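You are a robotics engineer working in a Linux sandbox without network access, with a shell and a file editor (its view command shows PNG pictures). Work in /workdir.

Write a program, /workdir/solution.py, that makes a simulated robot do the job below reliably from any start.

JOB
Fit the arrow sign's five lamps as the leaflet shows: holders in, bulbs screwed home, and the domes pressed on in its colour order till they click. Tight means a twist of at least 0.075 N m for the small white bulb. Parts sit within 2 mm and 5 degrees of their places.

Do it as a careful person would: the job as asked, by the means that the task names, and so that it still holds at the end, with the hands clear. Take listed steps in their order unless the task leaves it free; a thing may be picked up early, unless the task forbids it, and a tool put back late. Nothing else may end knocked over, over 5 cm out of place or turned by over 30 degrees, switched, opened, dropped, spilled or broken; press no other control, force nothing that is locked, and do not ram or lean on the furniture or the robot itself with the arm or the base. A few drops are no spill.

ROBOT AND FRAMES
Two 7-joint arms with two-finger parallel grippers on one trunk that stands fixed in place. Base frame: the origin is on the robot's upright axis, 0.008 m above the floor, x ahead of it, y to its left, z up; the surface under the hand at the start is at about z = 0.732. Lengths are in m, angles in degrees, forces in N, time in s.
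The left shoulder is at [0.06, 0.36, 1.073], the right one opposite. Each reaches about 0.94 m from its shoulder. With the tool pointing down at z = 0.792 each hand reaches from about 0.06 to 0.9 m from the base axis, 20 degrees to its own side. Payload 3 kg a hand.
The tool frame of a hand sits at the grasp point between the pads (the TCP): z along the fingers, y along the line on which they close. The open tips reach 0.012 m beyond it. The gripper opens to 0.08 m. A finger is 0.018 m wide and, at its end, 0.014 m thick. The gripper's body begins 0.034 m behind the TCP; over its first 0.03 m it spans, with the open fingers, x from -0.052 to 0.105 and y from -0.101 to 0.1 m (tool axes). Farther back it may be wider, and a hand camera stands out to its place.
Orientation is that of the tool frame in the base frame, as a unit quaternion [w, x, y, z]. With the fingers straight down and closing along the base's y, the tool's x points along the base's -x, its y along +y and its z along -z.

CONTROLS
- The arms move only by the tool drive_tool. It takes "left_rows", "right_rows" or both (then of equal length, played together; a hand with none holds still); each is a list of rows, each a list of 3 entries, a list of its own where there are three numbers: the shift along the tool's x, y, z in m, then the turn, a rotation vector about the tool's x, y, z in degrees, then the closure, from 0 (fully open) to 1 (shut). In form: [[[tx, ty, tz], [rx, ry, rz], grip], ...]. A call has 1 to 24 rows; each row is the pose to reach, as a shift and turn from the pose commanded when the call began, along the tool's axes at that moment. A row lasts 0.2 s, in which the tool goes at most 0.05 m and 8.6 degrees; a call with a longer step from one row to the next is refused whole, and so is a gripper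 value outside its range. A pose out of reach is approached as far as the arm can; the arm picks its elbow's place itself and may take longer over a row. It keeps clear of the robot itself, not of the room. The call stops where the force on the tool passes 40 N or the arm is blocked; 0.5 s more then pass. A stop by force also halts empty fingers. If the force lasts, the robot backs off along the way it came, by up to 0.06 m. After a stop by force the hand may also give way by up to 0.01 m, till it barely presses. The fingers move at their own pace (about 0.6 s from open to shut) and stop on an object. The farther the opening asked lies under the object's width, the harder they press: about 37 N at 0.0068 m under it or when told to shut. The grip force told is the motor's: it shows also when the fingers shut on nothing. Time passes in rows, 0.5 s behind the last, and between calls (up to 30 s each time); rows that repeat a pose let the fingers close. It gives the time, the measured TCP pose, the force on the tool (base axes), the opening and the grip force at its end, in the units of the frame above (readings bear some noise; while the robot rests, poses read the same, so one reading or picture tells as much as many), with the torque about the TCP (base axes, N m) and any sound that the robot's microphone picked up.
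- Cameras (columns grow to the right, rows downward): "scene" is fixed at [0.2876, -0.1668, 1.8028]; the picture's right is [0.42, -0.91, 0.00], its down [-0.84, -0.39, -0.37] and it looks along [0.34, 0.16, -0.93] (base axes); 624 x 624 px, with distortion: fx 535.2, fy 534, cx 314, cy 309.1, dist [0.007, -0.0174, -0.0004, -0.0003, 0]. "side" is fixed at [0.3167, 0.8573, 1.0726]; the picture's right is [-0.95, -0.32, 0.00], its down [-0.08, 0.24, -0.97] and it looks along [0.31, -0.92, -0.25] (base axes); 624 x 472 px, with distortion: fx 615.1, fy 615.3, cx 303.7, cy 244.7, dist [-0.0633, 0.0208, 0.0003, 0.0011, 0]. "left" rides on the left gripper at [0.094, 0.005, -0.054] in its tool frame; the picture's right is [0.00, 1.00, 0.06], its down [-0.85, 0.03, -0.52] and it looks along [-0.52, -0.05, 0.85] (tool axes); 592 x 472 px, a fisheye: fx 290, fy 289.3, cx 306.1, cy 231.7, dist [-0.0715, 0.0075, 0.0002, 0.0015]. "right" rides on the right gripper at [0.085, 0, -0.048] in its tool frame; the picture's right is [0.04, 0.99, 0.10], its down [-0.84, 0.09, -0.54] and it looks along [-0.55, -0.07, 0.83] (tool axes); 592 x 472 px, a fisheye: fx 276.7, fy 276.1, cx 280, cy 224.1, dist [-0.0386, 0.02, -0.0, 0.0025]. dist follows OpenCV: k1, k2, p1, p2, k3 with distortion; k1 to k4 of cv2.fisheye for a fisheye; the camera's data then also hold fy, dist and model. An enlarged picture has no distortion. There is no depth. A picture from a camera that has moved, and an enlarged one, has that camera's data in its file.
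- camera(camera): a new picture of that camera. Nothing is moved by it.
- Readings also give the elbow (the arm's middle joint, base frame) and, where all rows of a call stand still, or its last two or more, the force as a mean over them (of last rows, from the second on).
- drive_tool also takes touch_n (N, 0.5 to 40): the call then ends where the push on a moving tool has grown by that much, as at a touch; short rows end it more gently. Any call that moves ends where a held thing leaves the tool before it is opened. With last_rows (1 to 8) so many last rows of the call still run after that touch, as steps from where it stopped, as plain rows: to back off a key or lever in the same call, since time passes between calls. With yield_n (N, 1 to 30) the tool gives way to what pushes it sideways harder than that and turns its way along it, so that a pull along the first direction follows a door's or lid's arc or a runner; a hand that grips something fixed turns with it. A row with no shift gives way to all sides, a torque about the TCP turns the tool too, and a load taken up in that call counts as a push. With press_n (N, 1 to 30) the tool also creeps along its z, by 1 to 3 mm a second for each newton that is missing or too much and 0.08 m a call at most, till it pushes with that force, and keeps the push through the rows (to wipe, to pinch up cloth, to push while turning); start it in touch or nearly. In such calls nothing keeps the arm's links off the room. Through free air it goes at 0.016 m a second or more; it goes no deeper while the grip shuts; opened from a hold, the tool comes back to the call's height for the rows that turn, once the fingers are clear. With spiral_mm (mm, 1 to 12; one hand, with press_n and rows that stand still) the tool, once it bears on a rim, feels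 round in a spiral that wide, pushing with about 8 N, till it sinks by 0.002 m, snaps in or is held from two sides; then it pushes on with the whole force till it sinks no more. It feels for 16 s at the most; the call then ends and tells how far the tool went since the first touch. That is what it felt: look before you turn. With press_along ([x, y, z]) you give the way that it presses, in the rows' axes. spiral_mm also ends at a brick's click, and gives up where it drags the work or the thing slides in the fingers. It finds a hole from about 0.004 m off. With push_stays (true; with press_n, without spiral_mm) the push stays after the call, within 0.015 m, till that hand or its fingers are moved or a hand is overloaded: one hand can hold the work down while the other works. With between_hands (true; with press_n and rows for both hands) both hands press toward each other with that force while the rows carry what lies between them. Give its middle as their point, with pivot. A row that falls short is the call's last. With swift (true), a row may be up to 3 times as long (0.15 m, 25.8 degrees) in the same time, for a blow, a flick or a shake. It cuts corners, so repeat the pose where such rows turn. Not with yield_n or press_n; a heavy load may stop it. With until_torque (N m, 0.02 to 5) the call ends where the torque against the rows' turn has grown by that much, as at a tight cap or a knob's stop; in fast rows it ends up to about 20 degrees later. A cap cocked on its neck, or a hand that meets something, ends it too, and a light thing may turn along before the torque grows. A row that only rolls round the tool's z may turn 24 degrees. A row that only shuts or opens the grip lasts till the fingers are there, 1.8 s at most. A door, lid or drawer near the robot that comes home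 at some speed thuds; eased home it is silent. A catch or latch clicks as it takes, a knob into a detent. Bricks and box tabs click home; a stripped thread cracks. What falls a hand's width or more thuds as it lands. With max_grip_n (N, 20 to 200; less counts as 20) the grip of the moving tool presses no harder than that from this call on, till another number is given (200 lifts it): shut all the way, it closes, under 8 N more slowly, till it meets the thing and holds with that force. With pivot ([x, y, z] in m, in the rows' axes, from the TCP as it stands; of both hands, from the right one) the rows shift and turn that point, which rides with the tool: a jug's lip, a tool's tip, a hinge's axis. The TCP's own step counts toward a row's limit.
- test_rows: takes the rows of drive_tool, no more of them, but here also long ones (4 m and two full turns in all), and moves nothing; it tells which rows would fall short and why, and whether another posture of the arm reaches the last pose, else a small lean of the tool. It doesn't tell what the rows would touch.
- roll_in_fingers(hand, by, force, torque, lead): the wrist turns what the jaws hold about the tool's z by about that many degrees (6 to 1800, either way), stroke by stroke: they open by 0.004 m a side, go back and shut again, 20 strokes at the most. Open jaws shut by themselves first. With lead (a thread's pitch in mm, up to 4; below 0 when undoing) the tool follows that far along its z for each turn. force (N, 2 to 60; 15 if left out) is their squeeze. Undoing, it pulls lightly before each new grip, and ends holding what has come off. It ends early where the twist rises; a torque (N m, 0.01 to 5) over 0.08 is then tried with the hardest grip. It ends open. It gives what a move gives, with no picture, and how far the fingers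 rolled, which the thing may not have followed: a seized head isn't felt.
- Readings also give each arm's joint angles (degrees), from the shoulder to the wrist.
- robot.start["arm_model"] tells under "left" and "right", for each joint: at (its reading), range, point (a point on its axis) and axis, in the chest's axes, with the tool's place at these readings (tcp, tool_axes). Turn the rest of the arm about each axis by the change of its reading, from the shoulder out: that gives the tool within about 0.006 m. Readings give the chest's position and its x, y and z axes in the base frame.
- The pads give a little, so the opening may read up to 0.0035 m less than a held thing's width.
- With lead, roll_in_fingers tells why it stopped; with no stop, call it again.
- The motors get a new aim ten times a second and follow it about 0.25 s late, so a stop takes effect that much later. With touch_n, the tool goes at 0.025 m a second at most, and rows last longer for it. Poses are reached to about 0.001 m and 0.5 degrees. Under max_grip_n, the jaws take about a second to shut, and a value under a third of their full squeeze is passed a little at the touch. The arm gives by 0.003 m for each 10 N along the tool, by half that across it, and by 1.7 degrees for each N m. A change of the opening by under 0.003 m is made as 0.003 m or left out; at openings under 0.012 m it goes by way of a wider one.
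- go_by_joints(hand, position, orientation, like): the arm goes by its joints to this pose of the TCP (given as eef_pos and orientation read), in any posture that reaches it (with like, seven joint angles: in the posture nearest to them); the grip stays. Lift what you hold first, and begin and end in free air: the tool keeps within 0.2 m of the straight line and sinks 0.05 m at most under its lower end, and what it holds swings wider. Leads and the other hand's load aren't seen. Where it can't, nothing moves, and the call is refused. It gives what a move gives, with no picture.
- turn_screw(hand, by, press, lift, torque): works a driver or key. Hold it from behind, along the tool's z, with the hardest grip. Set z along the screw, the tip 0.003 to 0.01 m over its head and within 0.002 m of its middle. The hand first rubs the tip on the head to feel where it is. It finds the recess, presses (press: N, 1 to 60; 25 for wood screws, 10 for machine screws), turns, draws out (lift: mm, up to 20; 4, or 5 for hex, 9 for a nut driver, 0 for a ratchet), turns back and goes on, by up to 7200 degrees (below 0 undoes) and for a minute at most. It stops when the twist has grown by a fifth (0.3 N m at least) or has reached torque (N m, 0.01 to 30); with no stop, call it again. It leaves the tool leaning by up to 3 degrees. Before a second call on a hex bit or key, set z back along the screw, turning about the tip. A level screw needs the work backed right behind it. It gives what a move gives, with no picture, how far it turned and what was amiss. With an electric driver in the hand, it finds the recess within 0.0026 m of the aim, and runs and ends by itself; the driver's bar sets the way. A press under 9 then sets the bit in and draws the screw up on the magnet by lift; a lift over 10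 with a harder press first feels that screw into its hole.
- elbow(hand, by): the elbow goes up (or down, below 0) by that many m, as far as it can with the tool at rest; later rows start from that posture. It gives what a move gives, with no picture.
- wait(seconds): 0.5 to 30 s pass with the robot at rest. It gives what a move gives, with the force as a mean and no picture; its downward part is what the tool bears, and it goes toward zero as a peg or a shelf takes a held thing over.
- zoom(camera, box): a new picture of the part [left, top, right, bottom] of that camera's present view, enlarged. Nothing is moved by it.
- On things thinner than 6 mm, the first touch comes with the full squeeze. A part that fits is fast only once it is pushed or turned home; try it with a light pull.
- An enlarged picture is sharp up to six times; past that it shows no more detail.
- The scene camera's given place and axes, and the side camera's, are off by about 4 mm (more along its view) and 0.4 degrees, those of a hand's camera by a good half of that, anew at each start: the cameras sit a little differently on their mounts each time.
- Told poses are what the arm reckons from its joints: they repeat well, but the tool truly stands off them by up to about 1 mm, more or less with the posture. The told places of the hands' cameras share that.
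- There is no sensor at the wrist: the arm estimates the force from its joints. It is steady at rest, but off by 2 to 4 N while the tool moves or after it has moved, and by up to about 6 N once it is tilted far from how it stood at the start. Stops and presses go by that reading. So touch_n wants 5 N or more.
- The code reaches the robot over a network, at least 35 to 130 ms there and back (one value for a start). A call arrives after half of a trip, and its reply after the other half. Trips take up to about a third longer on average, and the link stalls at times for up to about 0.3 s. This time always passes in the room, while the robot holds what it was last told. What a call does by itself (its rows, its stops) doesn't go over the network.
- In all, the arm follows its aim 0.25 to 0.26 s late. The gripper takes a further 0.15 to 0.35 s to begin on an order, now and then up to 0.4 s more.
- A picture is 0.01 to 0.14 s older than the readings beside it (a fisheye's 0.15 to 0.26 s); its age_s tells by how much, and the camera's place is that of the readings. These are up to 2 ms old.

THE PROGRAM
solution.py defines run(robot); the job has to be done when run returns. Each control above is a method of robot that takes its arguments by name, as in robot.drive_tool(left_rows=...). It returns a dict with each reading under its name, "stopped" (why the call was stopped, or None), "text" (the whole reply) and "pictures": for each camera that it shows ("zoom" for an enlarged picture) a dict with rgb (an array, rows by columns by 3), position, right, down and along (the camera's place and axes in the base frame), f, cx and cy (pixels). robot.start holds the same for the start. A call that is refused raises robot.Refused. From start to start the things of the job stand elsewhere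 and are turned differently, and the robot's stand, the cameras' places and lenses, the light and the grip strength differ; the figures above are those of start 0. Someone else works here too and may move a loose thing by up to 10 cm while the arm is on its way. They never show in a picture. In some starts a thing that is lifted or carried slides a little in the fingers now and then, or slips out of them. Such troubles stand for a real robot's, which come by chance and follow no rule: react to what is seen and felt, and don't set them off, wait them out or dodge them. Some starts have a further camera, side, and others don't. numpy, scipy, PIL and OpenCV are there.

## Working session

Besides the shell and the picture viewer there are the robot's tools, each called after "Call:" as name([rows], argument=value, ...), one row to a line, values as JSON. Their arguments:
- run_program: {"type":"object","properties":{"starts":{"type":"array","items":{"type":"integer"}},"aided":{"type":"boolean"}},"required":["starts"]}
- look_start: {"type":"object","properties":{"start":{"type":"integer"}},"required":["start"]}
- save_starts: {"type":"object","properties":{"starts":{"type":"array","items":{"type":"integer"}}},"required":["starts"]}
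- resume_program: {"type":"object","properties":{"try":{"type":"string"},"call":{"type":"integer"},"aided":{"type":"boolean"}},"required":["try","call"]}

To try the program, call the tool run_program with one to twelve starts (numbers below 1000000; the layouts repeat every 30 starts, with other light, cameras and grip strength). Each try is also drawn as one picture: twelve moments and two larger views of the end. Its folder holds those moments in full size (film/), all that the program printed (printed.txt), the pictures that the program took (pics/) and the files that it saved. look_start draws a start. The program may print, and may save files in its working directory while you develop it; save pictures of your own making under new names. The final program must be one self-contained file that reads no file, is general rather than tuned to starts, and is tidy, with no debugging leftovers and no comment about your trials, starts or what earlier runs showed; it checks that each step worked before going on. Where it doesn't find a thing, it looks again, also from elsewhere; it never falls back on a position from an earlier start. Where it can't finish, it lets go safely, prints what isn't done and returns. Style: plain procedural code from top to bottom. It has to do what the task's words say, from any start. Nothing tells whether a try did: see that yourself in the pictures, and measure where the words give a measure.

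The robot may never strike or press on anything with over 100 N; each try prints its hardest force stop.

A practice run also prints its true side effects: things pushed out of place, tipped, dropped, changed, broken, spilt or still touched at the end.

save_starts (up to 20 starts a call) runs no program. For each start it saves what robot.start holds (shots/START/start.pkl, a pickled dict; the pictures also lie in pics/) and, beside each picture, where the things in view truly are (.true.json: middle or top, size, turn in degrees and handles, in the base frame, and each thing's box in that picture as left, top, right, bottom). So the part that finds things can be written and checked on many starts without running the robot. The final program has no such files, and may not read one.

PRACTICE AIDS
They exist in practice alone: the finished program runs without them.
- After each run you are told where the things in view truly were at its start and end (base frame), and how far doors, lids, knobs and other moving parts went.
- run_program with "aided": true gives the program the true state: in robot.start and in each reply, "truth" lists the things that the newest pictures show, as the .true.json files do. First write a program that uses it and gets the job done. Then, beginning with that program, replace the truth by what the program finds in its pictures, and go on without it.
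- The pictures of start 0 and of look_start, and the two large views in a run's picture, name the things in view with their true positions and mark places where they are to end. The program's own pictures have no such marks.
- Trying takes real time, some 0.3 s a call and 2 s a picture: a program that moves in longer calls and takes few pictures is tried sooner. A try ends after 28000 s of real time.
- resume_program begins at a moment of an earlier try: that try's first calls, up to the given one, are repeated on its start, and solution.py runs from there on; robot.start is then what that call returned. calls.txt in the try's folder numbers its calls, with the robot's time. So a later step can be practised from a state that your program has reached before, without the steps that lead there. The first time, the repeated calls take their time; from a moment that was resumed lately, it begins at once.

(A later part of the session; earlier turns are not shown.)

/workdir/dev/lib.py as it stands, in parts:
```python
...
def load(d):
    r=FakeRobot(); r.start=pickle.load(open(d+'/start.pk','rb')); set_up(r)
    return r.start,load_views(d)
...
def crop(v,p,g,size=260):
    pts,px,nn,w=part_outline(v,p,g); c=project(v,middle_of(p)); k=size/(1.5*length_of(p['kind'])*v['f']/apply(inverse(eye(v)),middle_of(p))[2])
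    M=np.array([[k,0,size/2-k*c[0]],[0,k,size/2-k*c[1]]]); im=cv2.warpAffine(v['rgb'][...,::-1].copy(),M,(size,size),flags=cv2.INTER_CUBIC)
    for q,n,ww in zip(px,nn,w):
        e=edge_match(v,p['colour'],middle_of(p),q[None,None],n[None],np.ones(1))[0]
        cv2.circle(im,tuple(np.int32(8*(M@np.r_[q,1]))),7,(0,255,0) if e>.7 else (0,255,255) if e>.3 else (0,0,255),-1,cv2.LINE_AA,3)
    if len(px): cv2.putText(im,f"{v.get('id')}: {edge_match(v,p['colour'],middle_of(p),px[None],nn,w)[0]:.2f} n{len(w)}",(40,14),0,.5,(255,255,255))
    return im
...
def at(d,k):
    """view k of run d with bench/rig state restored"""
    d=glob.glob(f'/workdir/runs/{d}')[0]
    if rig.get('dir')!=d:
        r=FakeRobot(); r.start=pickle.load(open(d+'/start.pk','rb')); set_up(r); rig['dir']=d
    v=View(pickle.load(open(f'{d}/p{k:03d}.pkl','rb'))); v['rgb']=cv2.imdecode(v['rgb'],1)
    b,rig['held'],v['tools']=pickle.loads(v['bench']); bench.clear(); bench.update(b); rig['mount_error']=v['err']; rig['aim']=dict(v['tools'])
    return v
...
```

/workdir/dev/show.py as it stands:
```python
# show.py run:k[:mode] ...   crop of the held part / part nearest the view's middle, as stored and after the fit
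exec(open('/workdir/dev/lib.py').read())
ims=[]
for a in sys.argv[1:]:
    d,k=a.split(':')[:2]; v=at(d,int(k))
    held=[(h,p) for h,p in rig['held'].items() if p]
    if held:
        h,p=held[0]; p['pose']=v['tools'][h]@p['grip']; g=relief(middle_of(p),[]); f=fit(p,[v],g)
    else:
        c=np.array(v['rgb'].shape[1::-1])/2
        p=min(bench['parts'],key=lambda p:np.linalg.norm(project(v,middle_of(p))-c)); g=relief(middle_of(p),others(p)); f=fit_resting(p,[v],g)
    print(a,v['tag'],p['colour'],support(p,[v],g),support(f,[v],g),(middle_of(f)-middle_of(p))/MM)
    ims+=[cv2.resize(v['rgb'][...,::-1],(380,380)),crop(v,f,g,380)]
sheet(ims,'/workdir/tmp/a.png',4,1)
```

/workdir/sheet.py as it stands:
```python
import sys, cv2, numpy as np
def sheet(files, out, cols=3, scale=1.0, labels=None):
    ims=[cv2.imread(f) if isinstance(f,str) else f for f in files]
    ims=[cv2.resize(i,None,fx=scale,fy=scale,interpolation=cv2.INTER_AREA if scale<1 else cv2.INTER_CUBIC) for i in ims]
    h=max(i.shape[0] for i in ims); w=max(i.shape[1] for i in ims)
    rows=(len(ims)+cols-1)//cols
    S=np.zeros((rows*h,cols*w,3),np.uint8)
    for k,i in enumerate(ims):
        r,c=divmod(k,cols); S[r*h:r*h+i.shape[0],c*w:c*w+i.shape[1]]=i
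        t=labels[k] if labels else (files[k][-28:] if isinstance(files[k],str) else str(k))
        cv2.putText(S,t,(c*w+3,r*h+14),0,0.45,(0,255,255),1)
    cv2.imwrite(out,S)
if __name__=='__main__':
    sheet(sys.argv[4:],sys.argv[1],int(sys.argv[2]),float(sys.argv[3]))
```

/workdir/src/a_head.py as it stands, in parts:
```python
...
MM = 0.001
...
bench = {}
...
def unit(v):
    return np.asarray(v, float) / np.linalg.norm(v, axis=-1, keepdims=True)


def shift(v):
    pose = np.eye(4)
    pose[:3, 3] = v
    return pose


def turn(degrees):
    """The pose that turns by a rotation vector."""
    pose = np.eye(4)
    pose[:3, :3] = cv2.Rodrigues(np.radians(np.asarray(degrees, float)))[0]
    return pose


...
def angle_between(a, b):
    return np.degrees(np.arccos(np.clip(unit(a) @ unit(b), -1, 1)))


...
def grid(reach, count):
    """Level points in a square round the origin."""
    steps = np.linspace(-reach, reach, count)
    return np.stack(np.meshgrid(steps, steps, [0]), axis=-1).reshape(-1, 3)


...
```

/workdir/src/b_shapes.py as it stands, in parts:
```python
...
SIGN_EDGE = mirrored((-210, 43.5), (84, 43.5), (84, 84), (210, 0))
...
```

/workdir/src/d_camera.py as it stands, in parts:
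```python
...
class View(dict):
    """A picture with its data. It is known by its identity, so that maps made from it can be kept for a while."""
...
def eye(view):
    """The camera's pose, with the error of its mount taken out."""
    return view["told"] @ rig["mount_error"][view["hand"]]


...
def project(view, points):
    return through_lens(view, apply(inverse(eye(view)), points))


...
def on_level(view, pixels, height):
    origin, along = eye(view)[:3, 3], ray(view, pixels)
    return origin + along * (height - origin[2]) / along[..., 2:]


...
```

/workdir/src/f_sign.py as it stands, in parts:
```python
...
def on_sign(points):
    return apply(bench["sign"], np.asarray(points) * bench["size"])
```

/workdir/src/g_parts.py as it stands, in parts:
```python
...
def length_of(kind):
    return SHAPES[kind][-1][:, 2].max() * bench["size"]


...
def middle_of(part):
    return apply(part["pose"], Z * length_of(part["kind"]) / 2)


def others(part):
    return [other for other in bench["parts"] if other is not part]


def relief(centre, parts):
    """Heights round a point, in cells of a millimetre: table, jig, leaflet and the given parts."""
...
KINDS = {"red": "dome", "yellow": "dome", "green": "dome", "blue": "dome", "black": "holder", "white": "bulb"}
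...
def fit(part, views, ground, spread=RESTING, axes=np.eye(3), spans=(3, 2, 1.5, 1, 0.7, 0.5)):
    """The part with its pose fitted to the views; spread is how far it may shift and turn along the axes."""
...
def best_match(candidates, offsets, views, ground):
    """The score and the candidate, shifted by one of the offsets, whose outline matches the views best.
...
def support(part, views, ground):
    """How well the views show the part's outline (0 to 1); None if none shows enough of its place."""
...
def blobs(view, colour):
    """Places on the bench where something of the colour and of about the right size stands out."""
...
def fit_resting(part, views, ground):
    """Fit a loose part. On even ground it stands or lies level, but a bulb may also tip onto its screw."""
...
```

```bash
cd /workdir && for s in 58; do echo "=== $s"; grep -v 'seat score\|seat_offset\|press\|recover\|come_down:' runs/024_start$s/notes.txt | awk '/DROP/{f=1} f' | cut -c1-150 | head -58; done; grep -v 'seat score\|seat_offset\|press\|recover\|come_down:\|refit' runs/024_start26/notes.txt | awk '/DROP/{f=1} f' | cut -c1-150 | head -48
```

```text
=== 58
#101 p34 !! DROP right black travel [607.9 -86.7 875.2]
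#105 p34 !! line_up RuntimeError('the holder slipped from the right hand')
#113 p36 come_down left black head 0.02 at [706.9 286.5 778.6] w 20.64 31.64 yaw -53.44 [-2.7 -0.2  0. ]
#115 p37 forget refresh white [700.   94.7 762.1] err [  3.  -27.3  -7.9] tilt 58/0
#117 p38 forget come_down black [706.8 286.1 764.5] err [-0.2 -0.9  0.5] tilt 1/0
#120 p38 close_on err [-0.2 -0.9  0.5] tilt 1/0
#122 p38 pick_up: got 19.3
#127 p40 refit_held [ 0.8 -0.  30.9] [ -0.1   0.  -57.3]
#127 p40 refit_held: [ 1.1 -0.2 30.9] [  0.5   0.1 -57.3] err [-0.2 -0.8  0.4] tilt 1/1 0.56 0.7
#130 p40 entered holder 23.17 [0. 0. 0.]
#131 p40 !! DROP left black put_in [611.2 -89.1 825.8]
#134 p40 !! line_up RuntimeError('the holder slipped from the left hand')
#142 p42 come_down left black foot 1.0 at [608.1 -71.6 793.5] w 21.67 32.67 yaw -85.19 [ 1.1  0.1 -0. ]
#147 p44 forget come_down black [607.1 -75.6 791.5] err [-0.9  5.4 12.5] tilt 174/40
#147 p44 !! come_down RuntimeError('the black holder is not where it was')
#154 p46 come_down left black foot 1.0 at [608.  -71.1 793.3] w 21.67 32.67 yaw -83.94 [ 0.5  0.1 -0. ]
#159 p48 forget come_down black [607.1 -75.6 791.4] err [-0.9  5.4 12.4] tilt 173/40
#159 p48 !! come_down RuntimeError('the black holder is not where it was')
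#166 p50 come_down left black carry 4.0 at [607.9 -77.2 791.4] w 20.64 31.64 yaw -82.49 [-1.2 -0.2  0. ]
#171 p52 forget come_down black [606.9 -74.7 791.9] err [-1.1  6.3 12.9] tilt 170/40
#171 p52 !! come_down RuntimeError('the black holder is not where it was')
#178 p54 come_down left black foot 1.01 at [608.6 -71.7 793.6] w 21.67 32.67 yaw -85.11 [ 1.5  0.1 -0. ]
#185 p56 forget come_down black [607.5 -74.7 791.8] err [-0.5  6.3 12.8] tilt 171/40
#185 p56 !! come_down RuntimeError('the black holder is not where it was')
#192 p58 come_down right black foot 3.23 at [611.3 -97.  794.7] w 21.67 28.67 yaw 97.26 [ 7.8  8.1 -0. ]
#196 p60 forget come_down black [609.1 -83.5 786.4] err [ 1.1 -2.5  7.4] tilt 98/40
#199 p60 close_on err [ 1.1 -2.5  7.4] tilt 98/40
#201 p60 pick_up: got 20.2
#201 p60 set_down right
#206 p60 come_down right black foot 1.28 at [406.1 -10.7 768.7] w 21.67 32.67 yaw -0.09 [ 0.   0.1 -0. ]
#208 p61 forget come_down black [418.8 -10.7 764.6] err [ 8.8 -0.7  8.6] tilt 90/0
#208 p61 !! come_down RuntimeError('the black holder is not where it was')
#214 p63 come_down left black head 0.0 at [409.7 -10.9 770.5] w 20.64 31.64 yaw -93.64 [-0.  0.  0.]
#219 p65 forget come_down black [409.9 -10.3 755.3] err [-0.1 -0.3 -0.7] tilt 0/0
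#222 p65 close_on err [-0.1 -0.3 -0.7] tilt 0/0
#224 p65 pick_up: got 19.8
#228 p67 refit_held [-0.4  0.  29.8] [ -0.   -0.  -57.3]
#228 p67 refit_held: [-0.5  0.2 29.9] [ -2.7   0.  -57.2] err [ 1.  -0.  -0.2] tilt 3/0 0.7 0.73
#231 p67 entered holder -9.53 [-0.1 -0.4  0. ]
#237 p69 seated holder [-0.1 -0.3 -0.4] 0.9 0.74 err [-0.1 -0.1  0.2] tilt 0/0
#237 p69 fit_part ======= black 3 real 639 sim 484.0
#237 p69 come_down left black carry 4.6 at [ 602.1 -130.9  785.1] w 20.64 27.64 yaw -87.51 [-0. -0.  0.]
#243 p71 forget come_down black [ 602.1 -129.   780.1] err [-0.9 -1.  -0.9] tilt 92/91
#246 p71 close_on err [-0.9 -1.  -0.9] tilt 92/91
#248 p71 pick_up: got 20.7
#248 p71 hand_over left
#249 p71 !! DROP left black travel [561.1 -82.7 882.7]
#253 p71 !! hand_over RuntimeError('the holder slipped from the left hand')
#267 p75 come_down left black foot 1.01 at [ 494.6 -217.3  771.8] w 21.67 32.67 yaw -77.98 [ 0.  0. -0.]
#270 p76 forget come_down black [ 494.6 -217.3  755.7] err [ 8.6 -0.3  4.7] tilt 180/91
#270 p76 !! come_down RuntimeError('the black holder is not where it was')
#275 p77 come_down right black foot 1.09 at [ 473.3 -220.2  755.1] w 21.67 32.67 yaw 12.22 [-0.  0.  0.]
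#277 p78 forget come_down black [ 485.7 -217.5  751.1] err [-0.3 -0.5  0.1] tilt 90/91
#277 p78 !! come_down RuntimeError('the black holder is not where it was')
#281 p79 come_down right black foot 1.09 at [ 473.  -220.1  755.1] w 21.67 32.67 yaw 12.7 [-0.  0.  0.]
#283 p80 forget come_down black [ 485.4 -217.4  751.1] err [-0.6 -0.4  0.1] tilt 90/91
#283 p80 !! come_down RuntimeError('the black holder is not where it was')
#287 p81 come_down right black foot 1.09 at [ 473.2 -220.1  755.1] w 21.67 32.67 yaw 12.82 [-0.  0.  0.]
#229 p64 !! DROP left white travel [441.6  -7.1 838.8]
#233 p64 !! set_down RuntimeError('the bulb slipped from the left hand')
#239 p65 come_down right white carry 4.84 at [492.2 -12.5 751.3] w 21.31 28.31 yaw 1.06 [-0.   0.1  0. ]
#245 p67 forget come_down white [499.8 -12.6 746.8] err [ 0.8  0.4 -2.2] tilt 96/113
#249 p67 close_on err [ 0.8  0.4 -2.2] tilt 96/113
#251 p67 pick_up: got 20.1
#251 p67 set_down right
#256 p67 come_down right white foot 1.28 at [417.4  -6.7 748.8] w 13.19 24.19 yaw -0.34 [ 0.  0. -0.]
#260 p69 forget come_down white [427.9  -6.5 745.9] err [-0.1  0.5 -0.1] tilt 90/90
#263 p69 close_on err [-0.1  0.5 -0.1] tilt 90/90
#265 p69 pick_up: got 11.5
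#265 p69 hand_over right
#266 p69 !! DROP right white travel [446.7  -1.4 887.6]
#270 p69 !! hand_over RuntimeError('the bulb slipped from the right hand')
#287 p73 come_down right white carry 5.3 at [782.4 -98.  757. ] w 13.19 24.19 yaw 61.4 [ 0. -0.  0.]
#291 p75 forget come_down white [ 774.8 -111.6  754.4] err [-0.2 -0.6  0.4] tilt 90/90
#294 p75 close_on err [-0.2 -0.6  0.4] tilt 90/90
#296 p75 !! DROP right white pick_up [782.8 -97.9 803.6]
#299 p75 !! pick_up RuntimeError('the bulb slipped from the right hand')
#310 p79 come_down right white carry 6.0 at [ 808.9 -280.9  757.9] w 30.44 41.44 yaw -34.66 [-5.7 -8.2  0. ]
#315 p81 forget come_down white [ 811.8 -288.5  754.3] err [-0.2  0.5  0.3] tilt 90/90
#318 p81 close_on err [-0.2  0.5  0.3] tilt 90/90
#320 p81 pick_up: got 22.9
#320 p81 set_down right
#329 p83 come_down left white foot 1.26 at [449.4  -5.9 748.9] w 13.19 24.19 yaw -174.71 [ 0.  -0.2  0. ]
#334 p85 forget come_down white [431.3  -3.9 745.9] err [-0.7  0.1 -0.1] tilt 90/90
#337 p85 close_on err [-0.7  0.1 -0.1] tilt 90/90
#339 p85 !! DROP left white pick_up [445.7   1.3 833.8]
#342 p85 !! pick_up RuntimeError('the bulb slipped from the left hand')
#356 p89 come_down left white carry 4.15 at [370.5 -13.6 750.9] w 21.31 32.31 yaw -153.18 [ 1.6 -3.1  0. ]
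#361 p91 forget come_down white [364.7 -16.5 745.3] err [0.7 0.5 0.3] tilt 77/77
#364 p91 close_on err [0.7 0.5 0.3] tilt 77/77
#366 p91 pick_up: got 20.1
#366 p91 set_down left
#375 p93 come_down right white foot 1.28 at [417.1  -7.  748.9] w 13.19 24.19 yaw 0.33 [ 0.  -0.2  0. ]
#379 p95 forget come_down white [431.8 -11.3 745.9] err [-0.2 -0.3  0.9] tilt 90/90
#382 p95 close_on err [-0.2 -0.3  0.9] tilt 90/90
#384 p95 !! DROP right white pick_up [415.4 -11.3 851.3]
#387 p95 !! pick_up RuntimeError('the bulb slipped from the right hand')
#392 p96 come_down right white foot 1.3 at [381.3 -10.8 748.8] w 13.19 24.19 yaw 0.0 [ 0. -0.  0.]
#396 p98 forget come_down white [397.8 -10.7 745.9] err [-0.2  0.3 -0.1] tilt 90/90
#399 p98 close_on err [-0.2  0.3 -0.1] tilt 90/90
#401 p98 pick_up: got 11.5
#401 p98 hand_over right
#409 p100 close_on err [ 0.4  0.8 -0. ] tilt 44/45
#416 p100 !! DROP left white travel [535.8  19.3 890.3]
#420 p100 !! line_up RuntimeError('the bulb slipped from the left hand')
#426 p101 come_down right white foot 1.81 at [ 539.4 -104.5  761.3] w 13.19 24.19 yaw 91.95 [ 0.  0. -0.]
```

```bash
cd /workdir && python3 dev/show.py 024_start58:76 024_start58:77 024_start58:74 024_start58:41 024_start20:45 024_start22:24
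```

```text
024_start58:76 look_from<look_for_lost<take black 0.691603747484677 0.22259687846837778 [-1.17 -1.07 15.79]
024_start58:77 come_down<take<fit_part black 0.4229965663143168 0.401869322247712 [ 0.22 -0.15 -0.05]
024_start58:74 look_from<look_for_lost<take black 0.835515724010614 0.590365674763979 [-0.92 -2.32 15.78]
024_start58:41 look_from<look_for_lost<take black 0.6951643906797466 0.7058066400960786 [-0.26 -0.59  1.52]
024_start20:45 look_from<look_for_lost<take black 0.2093551873359915 0.4758352760029571 [-2.54  0.08 -0.34]
024_start22:24 look_from<look_for_lost<take white 0.7896363322148079 0.7889615708388631 [-0.39  0.41  0.14]
```

View /workdir/tmp/a.png

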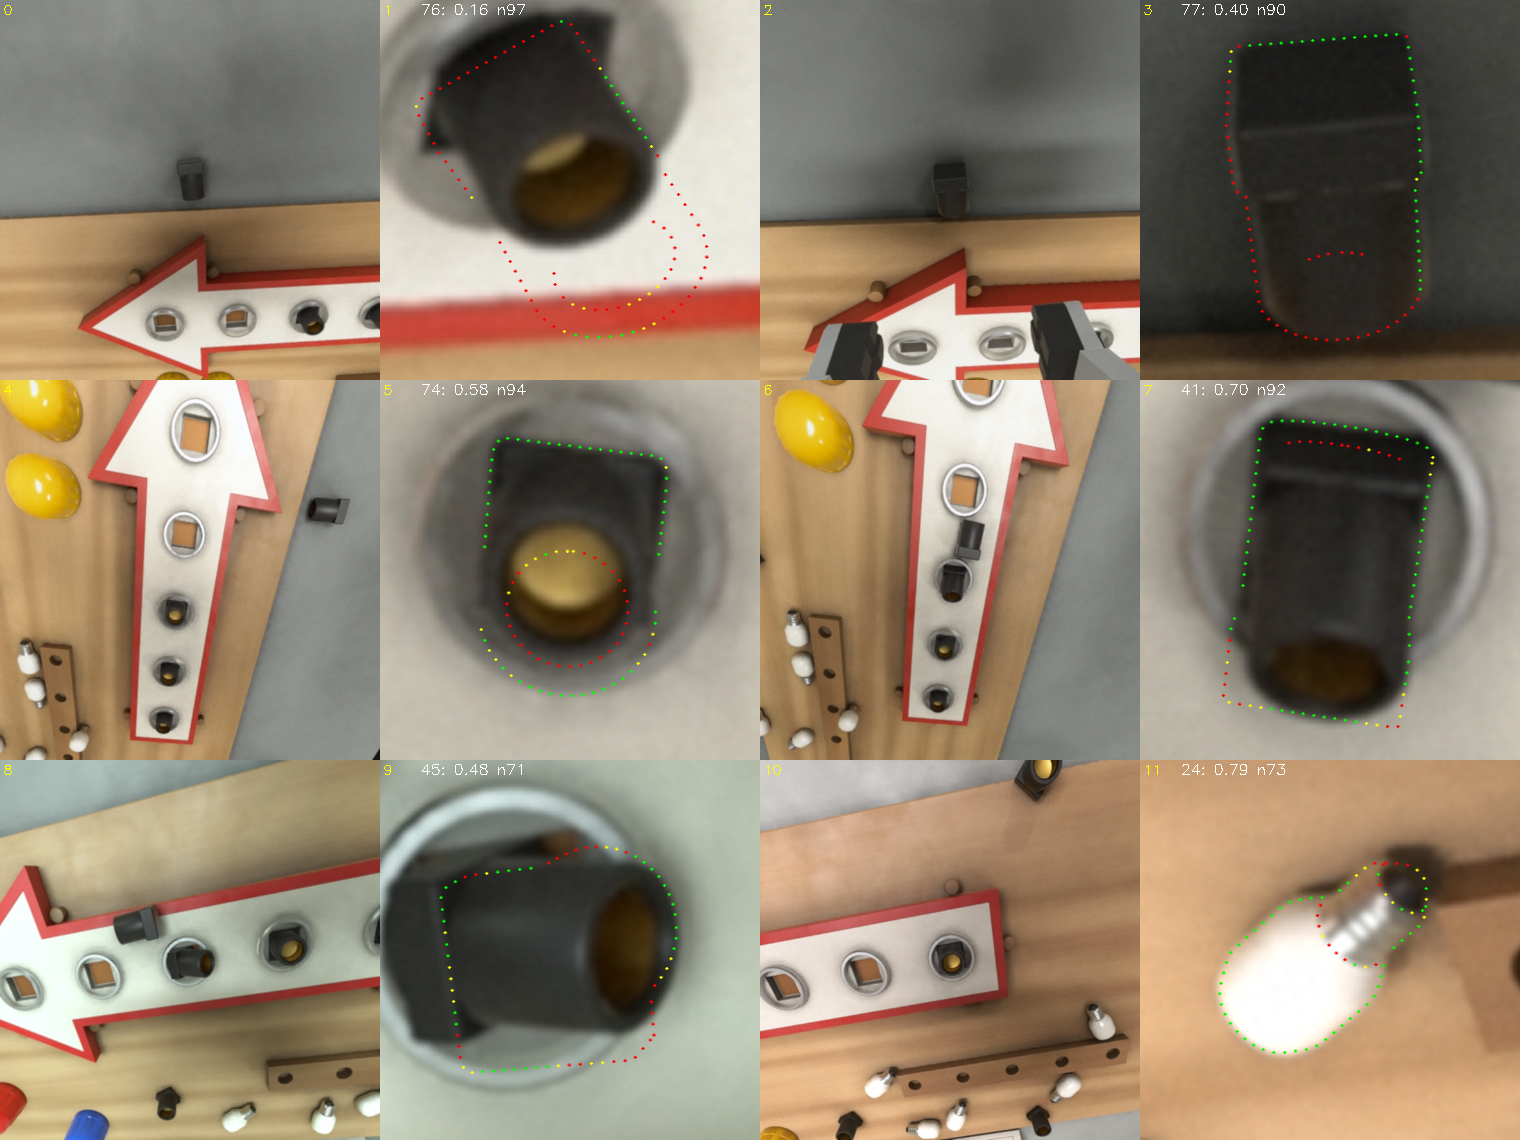

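```bash
cd /workdir && cat > dev/t13.py <<'EOF'
exec(open('/workdir/dev/lib.py').read())
for k in (77,79,81,83,85):
    v=at('024_start58',k)
    c=np.array(v['rgb'].shape[1::-1])/2
    p=min(bench['parts'],key=lambda p:np.linalg.norm(project(v,middle_of(p))-c)); g=relief(middle_of(p),others(p))
    w=View(v,glare=True)
    f=fit_resting(p,[v],g); f2=fit_resting(p,[w],g)
    t=min([t for t in v['truth'] if 'holder' in t['name']],key=lambda t:np.linalg.norm(middle_of(p)-t['centre']))
    print(k,v['tag'],support(p,[v],g),support(p,[w],g),support(f,[v],g),support(f2,[w],g),(middle_of(f)-t['centre'])/MM,(middle_of(f2)-t['centre'])/MM)
    px=project(v,middle_of(p)).astype(int); print(v['rgb'][px[1],px[0]-40:px[0]+41:8].tolist())
print(t)
EOF
python3 dev/t13.py; for s in 20 21 22 27 29 58 23 26; do python3 - <<EOF
import glob,pickle
L=[]
for f in sorted(glob.glob('/workdir/runs/024_start$s/p*.pkl')):
    v=pickle.load(open(f,'rb'))
    if 'look_for_lost' in v['tag']: L.append(v['id'])
print($s,L)
EOF
done
```

```text
77 come_down<take<fit_part 0.4229965663143168 0.7247309395342144 0.401869322247712 0.7212887953506829 [-0.1  -0.65  0.09] [-0.18 -0.45  0.13]
[[53, 53, 48], [47, 48, 43], [41, 39, 33], [38, 36, 31], [37, 34, 30], [40, 37, 33], [40, 37, 33], [54, 50, 44], [41, 40, 33], [50, 49, 45], [58, 59, 54]]
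79 come_down<take<fit_part 0.432507510923848 0.7298936218954114 0.44823481093916645 0.7469554185617004 [ 0.08 -0.48  0.09] [ 0.04 -0.17  0.1 ]
[[63, 63, 58], [59, 60, 55], [46, 44, 39], [48, 45, 40], [46, 44, 39], [47, 44, 40], [50, 49, 43], [56, 54, 49], [52, 49, 45], [59, 60, 55], [69, 70, 64]]
81 come_down<take<fit_part 0.4203436692322608 0.7083606332220208 0.4213995804132675 0.7339117497946485 [-0.14 -0.92  0.08] [-0.19 -0.57  0.13]
[[58, 58, 53], [53, 52, 48], [46, 43, 38], [45, 43, 39], [44, 41, 37], [47, 44, 39], [47, 45, 42], [44, 42, 36], [63, 57, 51], [57, 58, 52], [65, 66, 61]]
83 come_down<take<fit_part 0.4101458276017696 0.7130294064336374 0.4242315555042789 0.7494258922510226 [-0.07 -0.95  0.09] [-0.2  -0.62  0.1 ]
[[53, 55, 50], [48, 49, 44], [41, 39, 35], [39, 38, 34], [42, 41, 36], [41, 39, 36], [41, 38, 34], [36, 34, 30], [64, 58, 52], [56, 57, 50], [60, 61, 56]]
85 come_down<take<fit_part 0.4000490357598572 0.7259486697268286 0.44751595067339617 0.7490113753896337 [ 0.13 -0.55  0.09] [ 0.07 -0.22  0.12]
[[55, 57, 51], [53, 54, 49], [44, 42, 35], [42, 41, 38], [41, 39, 34], [41, 40, 35], [47, 44, 40], [49, 45, 39], [65, 59, 53], [55, 56, 51], [61, 63, 57]]
{'name': 'black lamp holder', 'centre': [0.486, -0.217, 0.751], 'size': [0.022, 0.022, 0.031], 'yaw': -169.0, 'tilt': 91, 'foot_top_z': [0.74, 0.762]}
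20 [34, 35, 38, 45, 47, 48, 50, 51, 53, 54, 57, 58, 60, 61, 63, 64, 66, 67]
21 [82, 85, 96, 97, 98, 99, 107, 108, 110, 111, 142, 143, 145, 146, 149, 150, 153, 154, 155, 156, 159, 161]
22 [24, 25, 28, 41, 42, 43, 46, 47, 58, 61, 62, 63, 64, 83]
27 [120, 121, 122, 123]
29 [28, 29, 30, 81, 84, 99, 100, 127, 128, 129, 130, 133, 134, 139, 140, 145, 146, 151, 152, 157, 158, 163, 164, 165, 166, 171, 172, 177, 178, 183, 184, 189, 190]
58 [34, 35, 40, 41, 44, 45, 48, 49, 52, 53, 56, 57, 61, 62, 71, 72, 73, 74, 76, 78, 80, 82, 84, 86, 87, 89, 90, 92, 94, 96]
23 [68, 98, 103, 116, 117]
26 [64, 69, 70, 71, 72, 75, 76, 77, 78, 81, 82, 85, 86, 87, 88, 91, 92, 95, 100, 110, 111, 114, 115, 124, 125, 128, 129, 132, 133, 144, 145]
```

```bash
cd /workdir && cat dev/ed.py && cat > dev/t14.py <<'EOF'
exec(open('/workdir/dev/lib.py').read())
import time
FREE = np.array([10 * MM, 10 * MM, 10 * MM, 20, 20, 20])
def over_sign(point):
    return cv2.pointPolygonTest(np.float32(on_sign(SIGN_EDGE)[:, :2]), point[:2].tolist(), True) > -8 * MM
def tumbled(views, colour, place, ground):
    kind, first = KINDS[colour], views[0]
    middle = on_level(first, project(first, place), on_sign(Z * 0.02)[2])
    turns = [turn(Z * yaw) @ turn(Y * tilt) for tilt in range(0, 181, 18)
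             for yaw in np.linspace(0, 360, 18 if kind == "holder" else 1 + int(18 * np.sin(np.radians(tilt))), endpoint=False)]
    across = grid(0.5 * length_of(kind), 31) @ eye(first)[:3, :3].T
    matches = [best_match([dict(kind=kind, colour=colour, seat=None, pose=shift(middle) @ pose @ shift(-Z * length_of(kind) / 2))], across, [first], ground) for pose in turns]
    deeper = np.outer(np.arange(-25, 20) * MM, unit(middle - eye(first)[:3, 3]))
    matches = [best_match([part], deeper, views, ground) for _, part in sorted(matches, key=lambda m: -m[0])[:30] if part]
    return [fit(part, views, ground, FREE, spans=(4, 3, 2, 1.5, 1, 0.7)) for _, part in sorted(matches, key=lambda m: -m[0])[:10] if part]
ims=[]
for d,ks,col in [(20,(34,35),'black'),(20,(47,48),'black'),(22,(24,25),'black'),(58,(34,35),'black'),(58,(40,41),'black'),(21,(96,97),'white'),(21,(107,108),'white'),(27,(120,121),'yellow'),(29,(127,128),'yellow'),(29,(28,29),'black')]:
    V=[at(f'024_start{d}',k) for k in ks[::-1]][::-1]
    bench['parts']=[p for p in bench['parts'] if p['seat'] is not None or not over_sign(middle_of(p))]
    for t in V[0]['truth']:
        c=np.array(t['centre'])
        if KINDS[col] in t['name'] and over_sign(c) and not any(np.linalg.norm(middle_of(p)-c)<.004 for p in bench['parts'] if p['colour']==col):
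            t0=time.time(); g=relief(c,bench['parts'])
            F=tumbled(V,col,c+[.005,-.004,0],g); S=[support(p,V,g) or 0 for p in F]; p=F[np.argmax(S)]
            B=[min([np.linalg.norm(project(v,b)-project(v,c))/v['f']*300 for b in blobs(v,col)] or [99]) for v in V]
            print(d,ks,np.round(sorted(S)[::-1][:4],2),(middle_of(p)-c)/MM,round(angle_between(Z,p['pose'][:3,2])),t['tilt'],'blob',np.round(B),round(time.time()-t0,1))
            ims+=[crop(v,p,g,190) for v in V]
sheet(ims,'/workdir/tmp/a.png',8,1)
EOF
python3 dev/t14.py
```

```text
def sub(f,a,b):
    f='/workdir/src/'+f+'.py' if '/' not in f else f
    s=open(f).read(); assert s.count(a)==1,(f,s.count(a),a); open(f,'w').write(s.replace(a,b))
def fn(f,name,text):
    """replace a top-level function"""
    import re
    f='/workdir/src/'+f+'.py'; s=open(f).read()
    m=re.search(r'^def '+name+r'\(.*?(?=^\S|\Z)',s[:],re.S|re.M)
    i=s.index('def '+name+'('); m=re.search(r'\n\n\n|\Z',s[i:]); j=i+m.end()
    open(f,'w').write(s[:i]+(text.strip('\n')+('\n\n\n' if m.group() else '\n') if text.strip() else '')+s[j:])
20 (34, 35) [0.79 0.79 0.7  0.69] [-0.17  0.21 -2.  ] 36 37 blob [6. 3.] 1.0
20 (47, 48) [0.66 0.66 0.64 0.63] [ 0.22 -0.89 -3.82] 90 91 blob [11.  7.] 1.0
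20 (47, 48) [0.73 0.73 0.73 0.68] [-0.15 -0.86 -2.16] 49 52 blob [9. 3.] 1.0
22 (24, 25) [0.75 0.71 0.69 0.67] [-0.53 -0.2   0.08] 7 0 blob [7. 9.] 1.0
58 (34, 35) [0.76 0.76 0.69 0.66] [-0.4  -0.02 -1.  ] 36 40 blob [9. 6.] 1.0
58 (40, 41) [0.74 0.69 0.67 0.66] [-0.59  0.05 -1.  ] 35 40 blob [9. 8.] 1.0
58 (40, 41) [0.69 0.64 0.56 0.55] [-0.9  -0.56 -0.7 ] 91 91 blob [9. 7.] 1.0
21 (96, 97) [0.75 0.74 0.74 0.71] [ 1.17 -0.45 -0.95] 2 0 blob [6. 7.] 0.7Traceback (most recent call last):
  File "/workdir/dev/t14.py", line 24, in <module>
    F=tumbled(V,col,c+[.005,-.004,0],g); S=[support(p,V,g) or 0 for p in F]; p=F[np.argmax(S)]
                                                                                 ~~~~~~~~~^^^
    return _wrapfunc(a, 'argmax', axis=axis, out=out, **kwds)
    return _wrapit(obj, method, *args, **kwds)
    result = getattr(arr, method)(*args, **kwds)
ValueError: attempt to get argmax of an empty sequence
```

View /workdir/tmp/a.png

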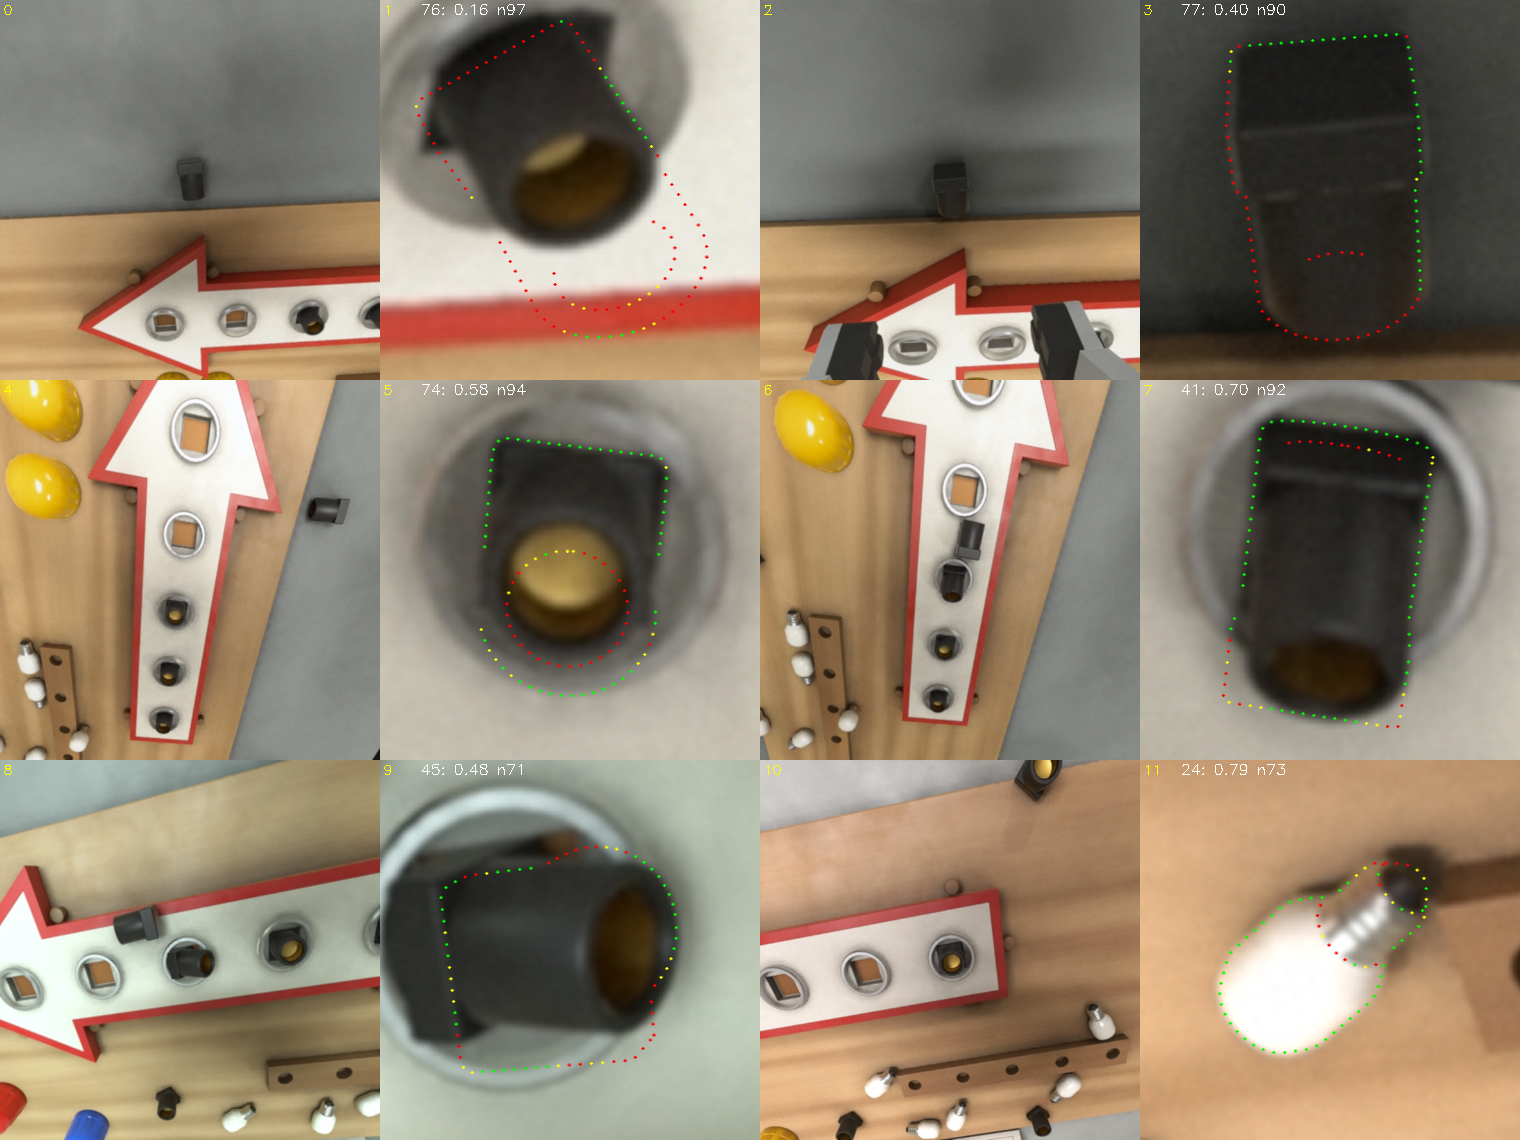

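```bash
cd /workdir && sed -i 's/F=tumbled(V,col,c+\[.005,-.004,0\],g); /F=tumbled(V,col,c+[.005,-.004,0],g)\n            if not F: print(d,ks,"none",project(V[0],c)); continue\n            /' dev/t14.py && python3 dev/t14.py | tail -5
```

```text
21 (107, 108) none [206.78 612.06]
27 (120, 121) [0.92 0.92 0.92 0.92] [ 0.06  0.92 -0.56] 0 0 blob [4. 3.] 0.7
27 (120, 121) [0.7  0.6  0.39 0.  ] [  0.15   2.21 -22.19] 54 0 blob [190.  42.] 0.4
27 (120, 121) [0.31 0.19 0.15 0.08] [-12.9    2.15 -30.3 ] 91 0 blob [95. 59.] 0.5
29 (127, 128) [0.93 0.93 0.93 0.93] [ 0.78 -0.22  0.37] 1 0 blob [4. 3.] 0.7
```

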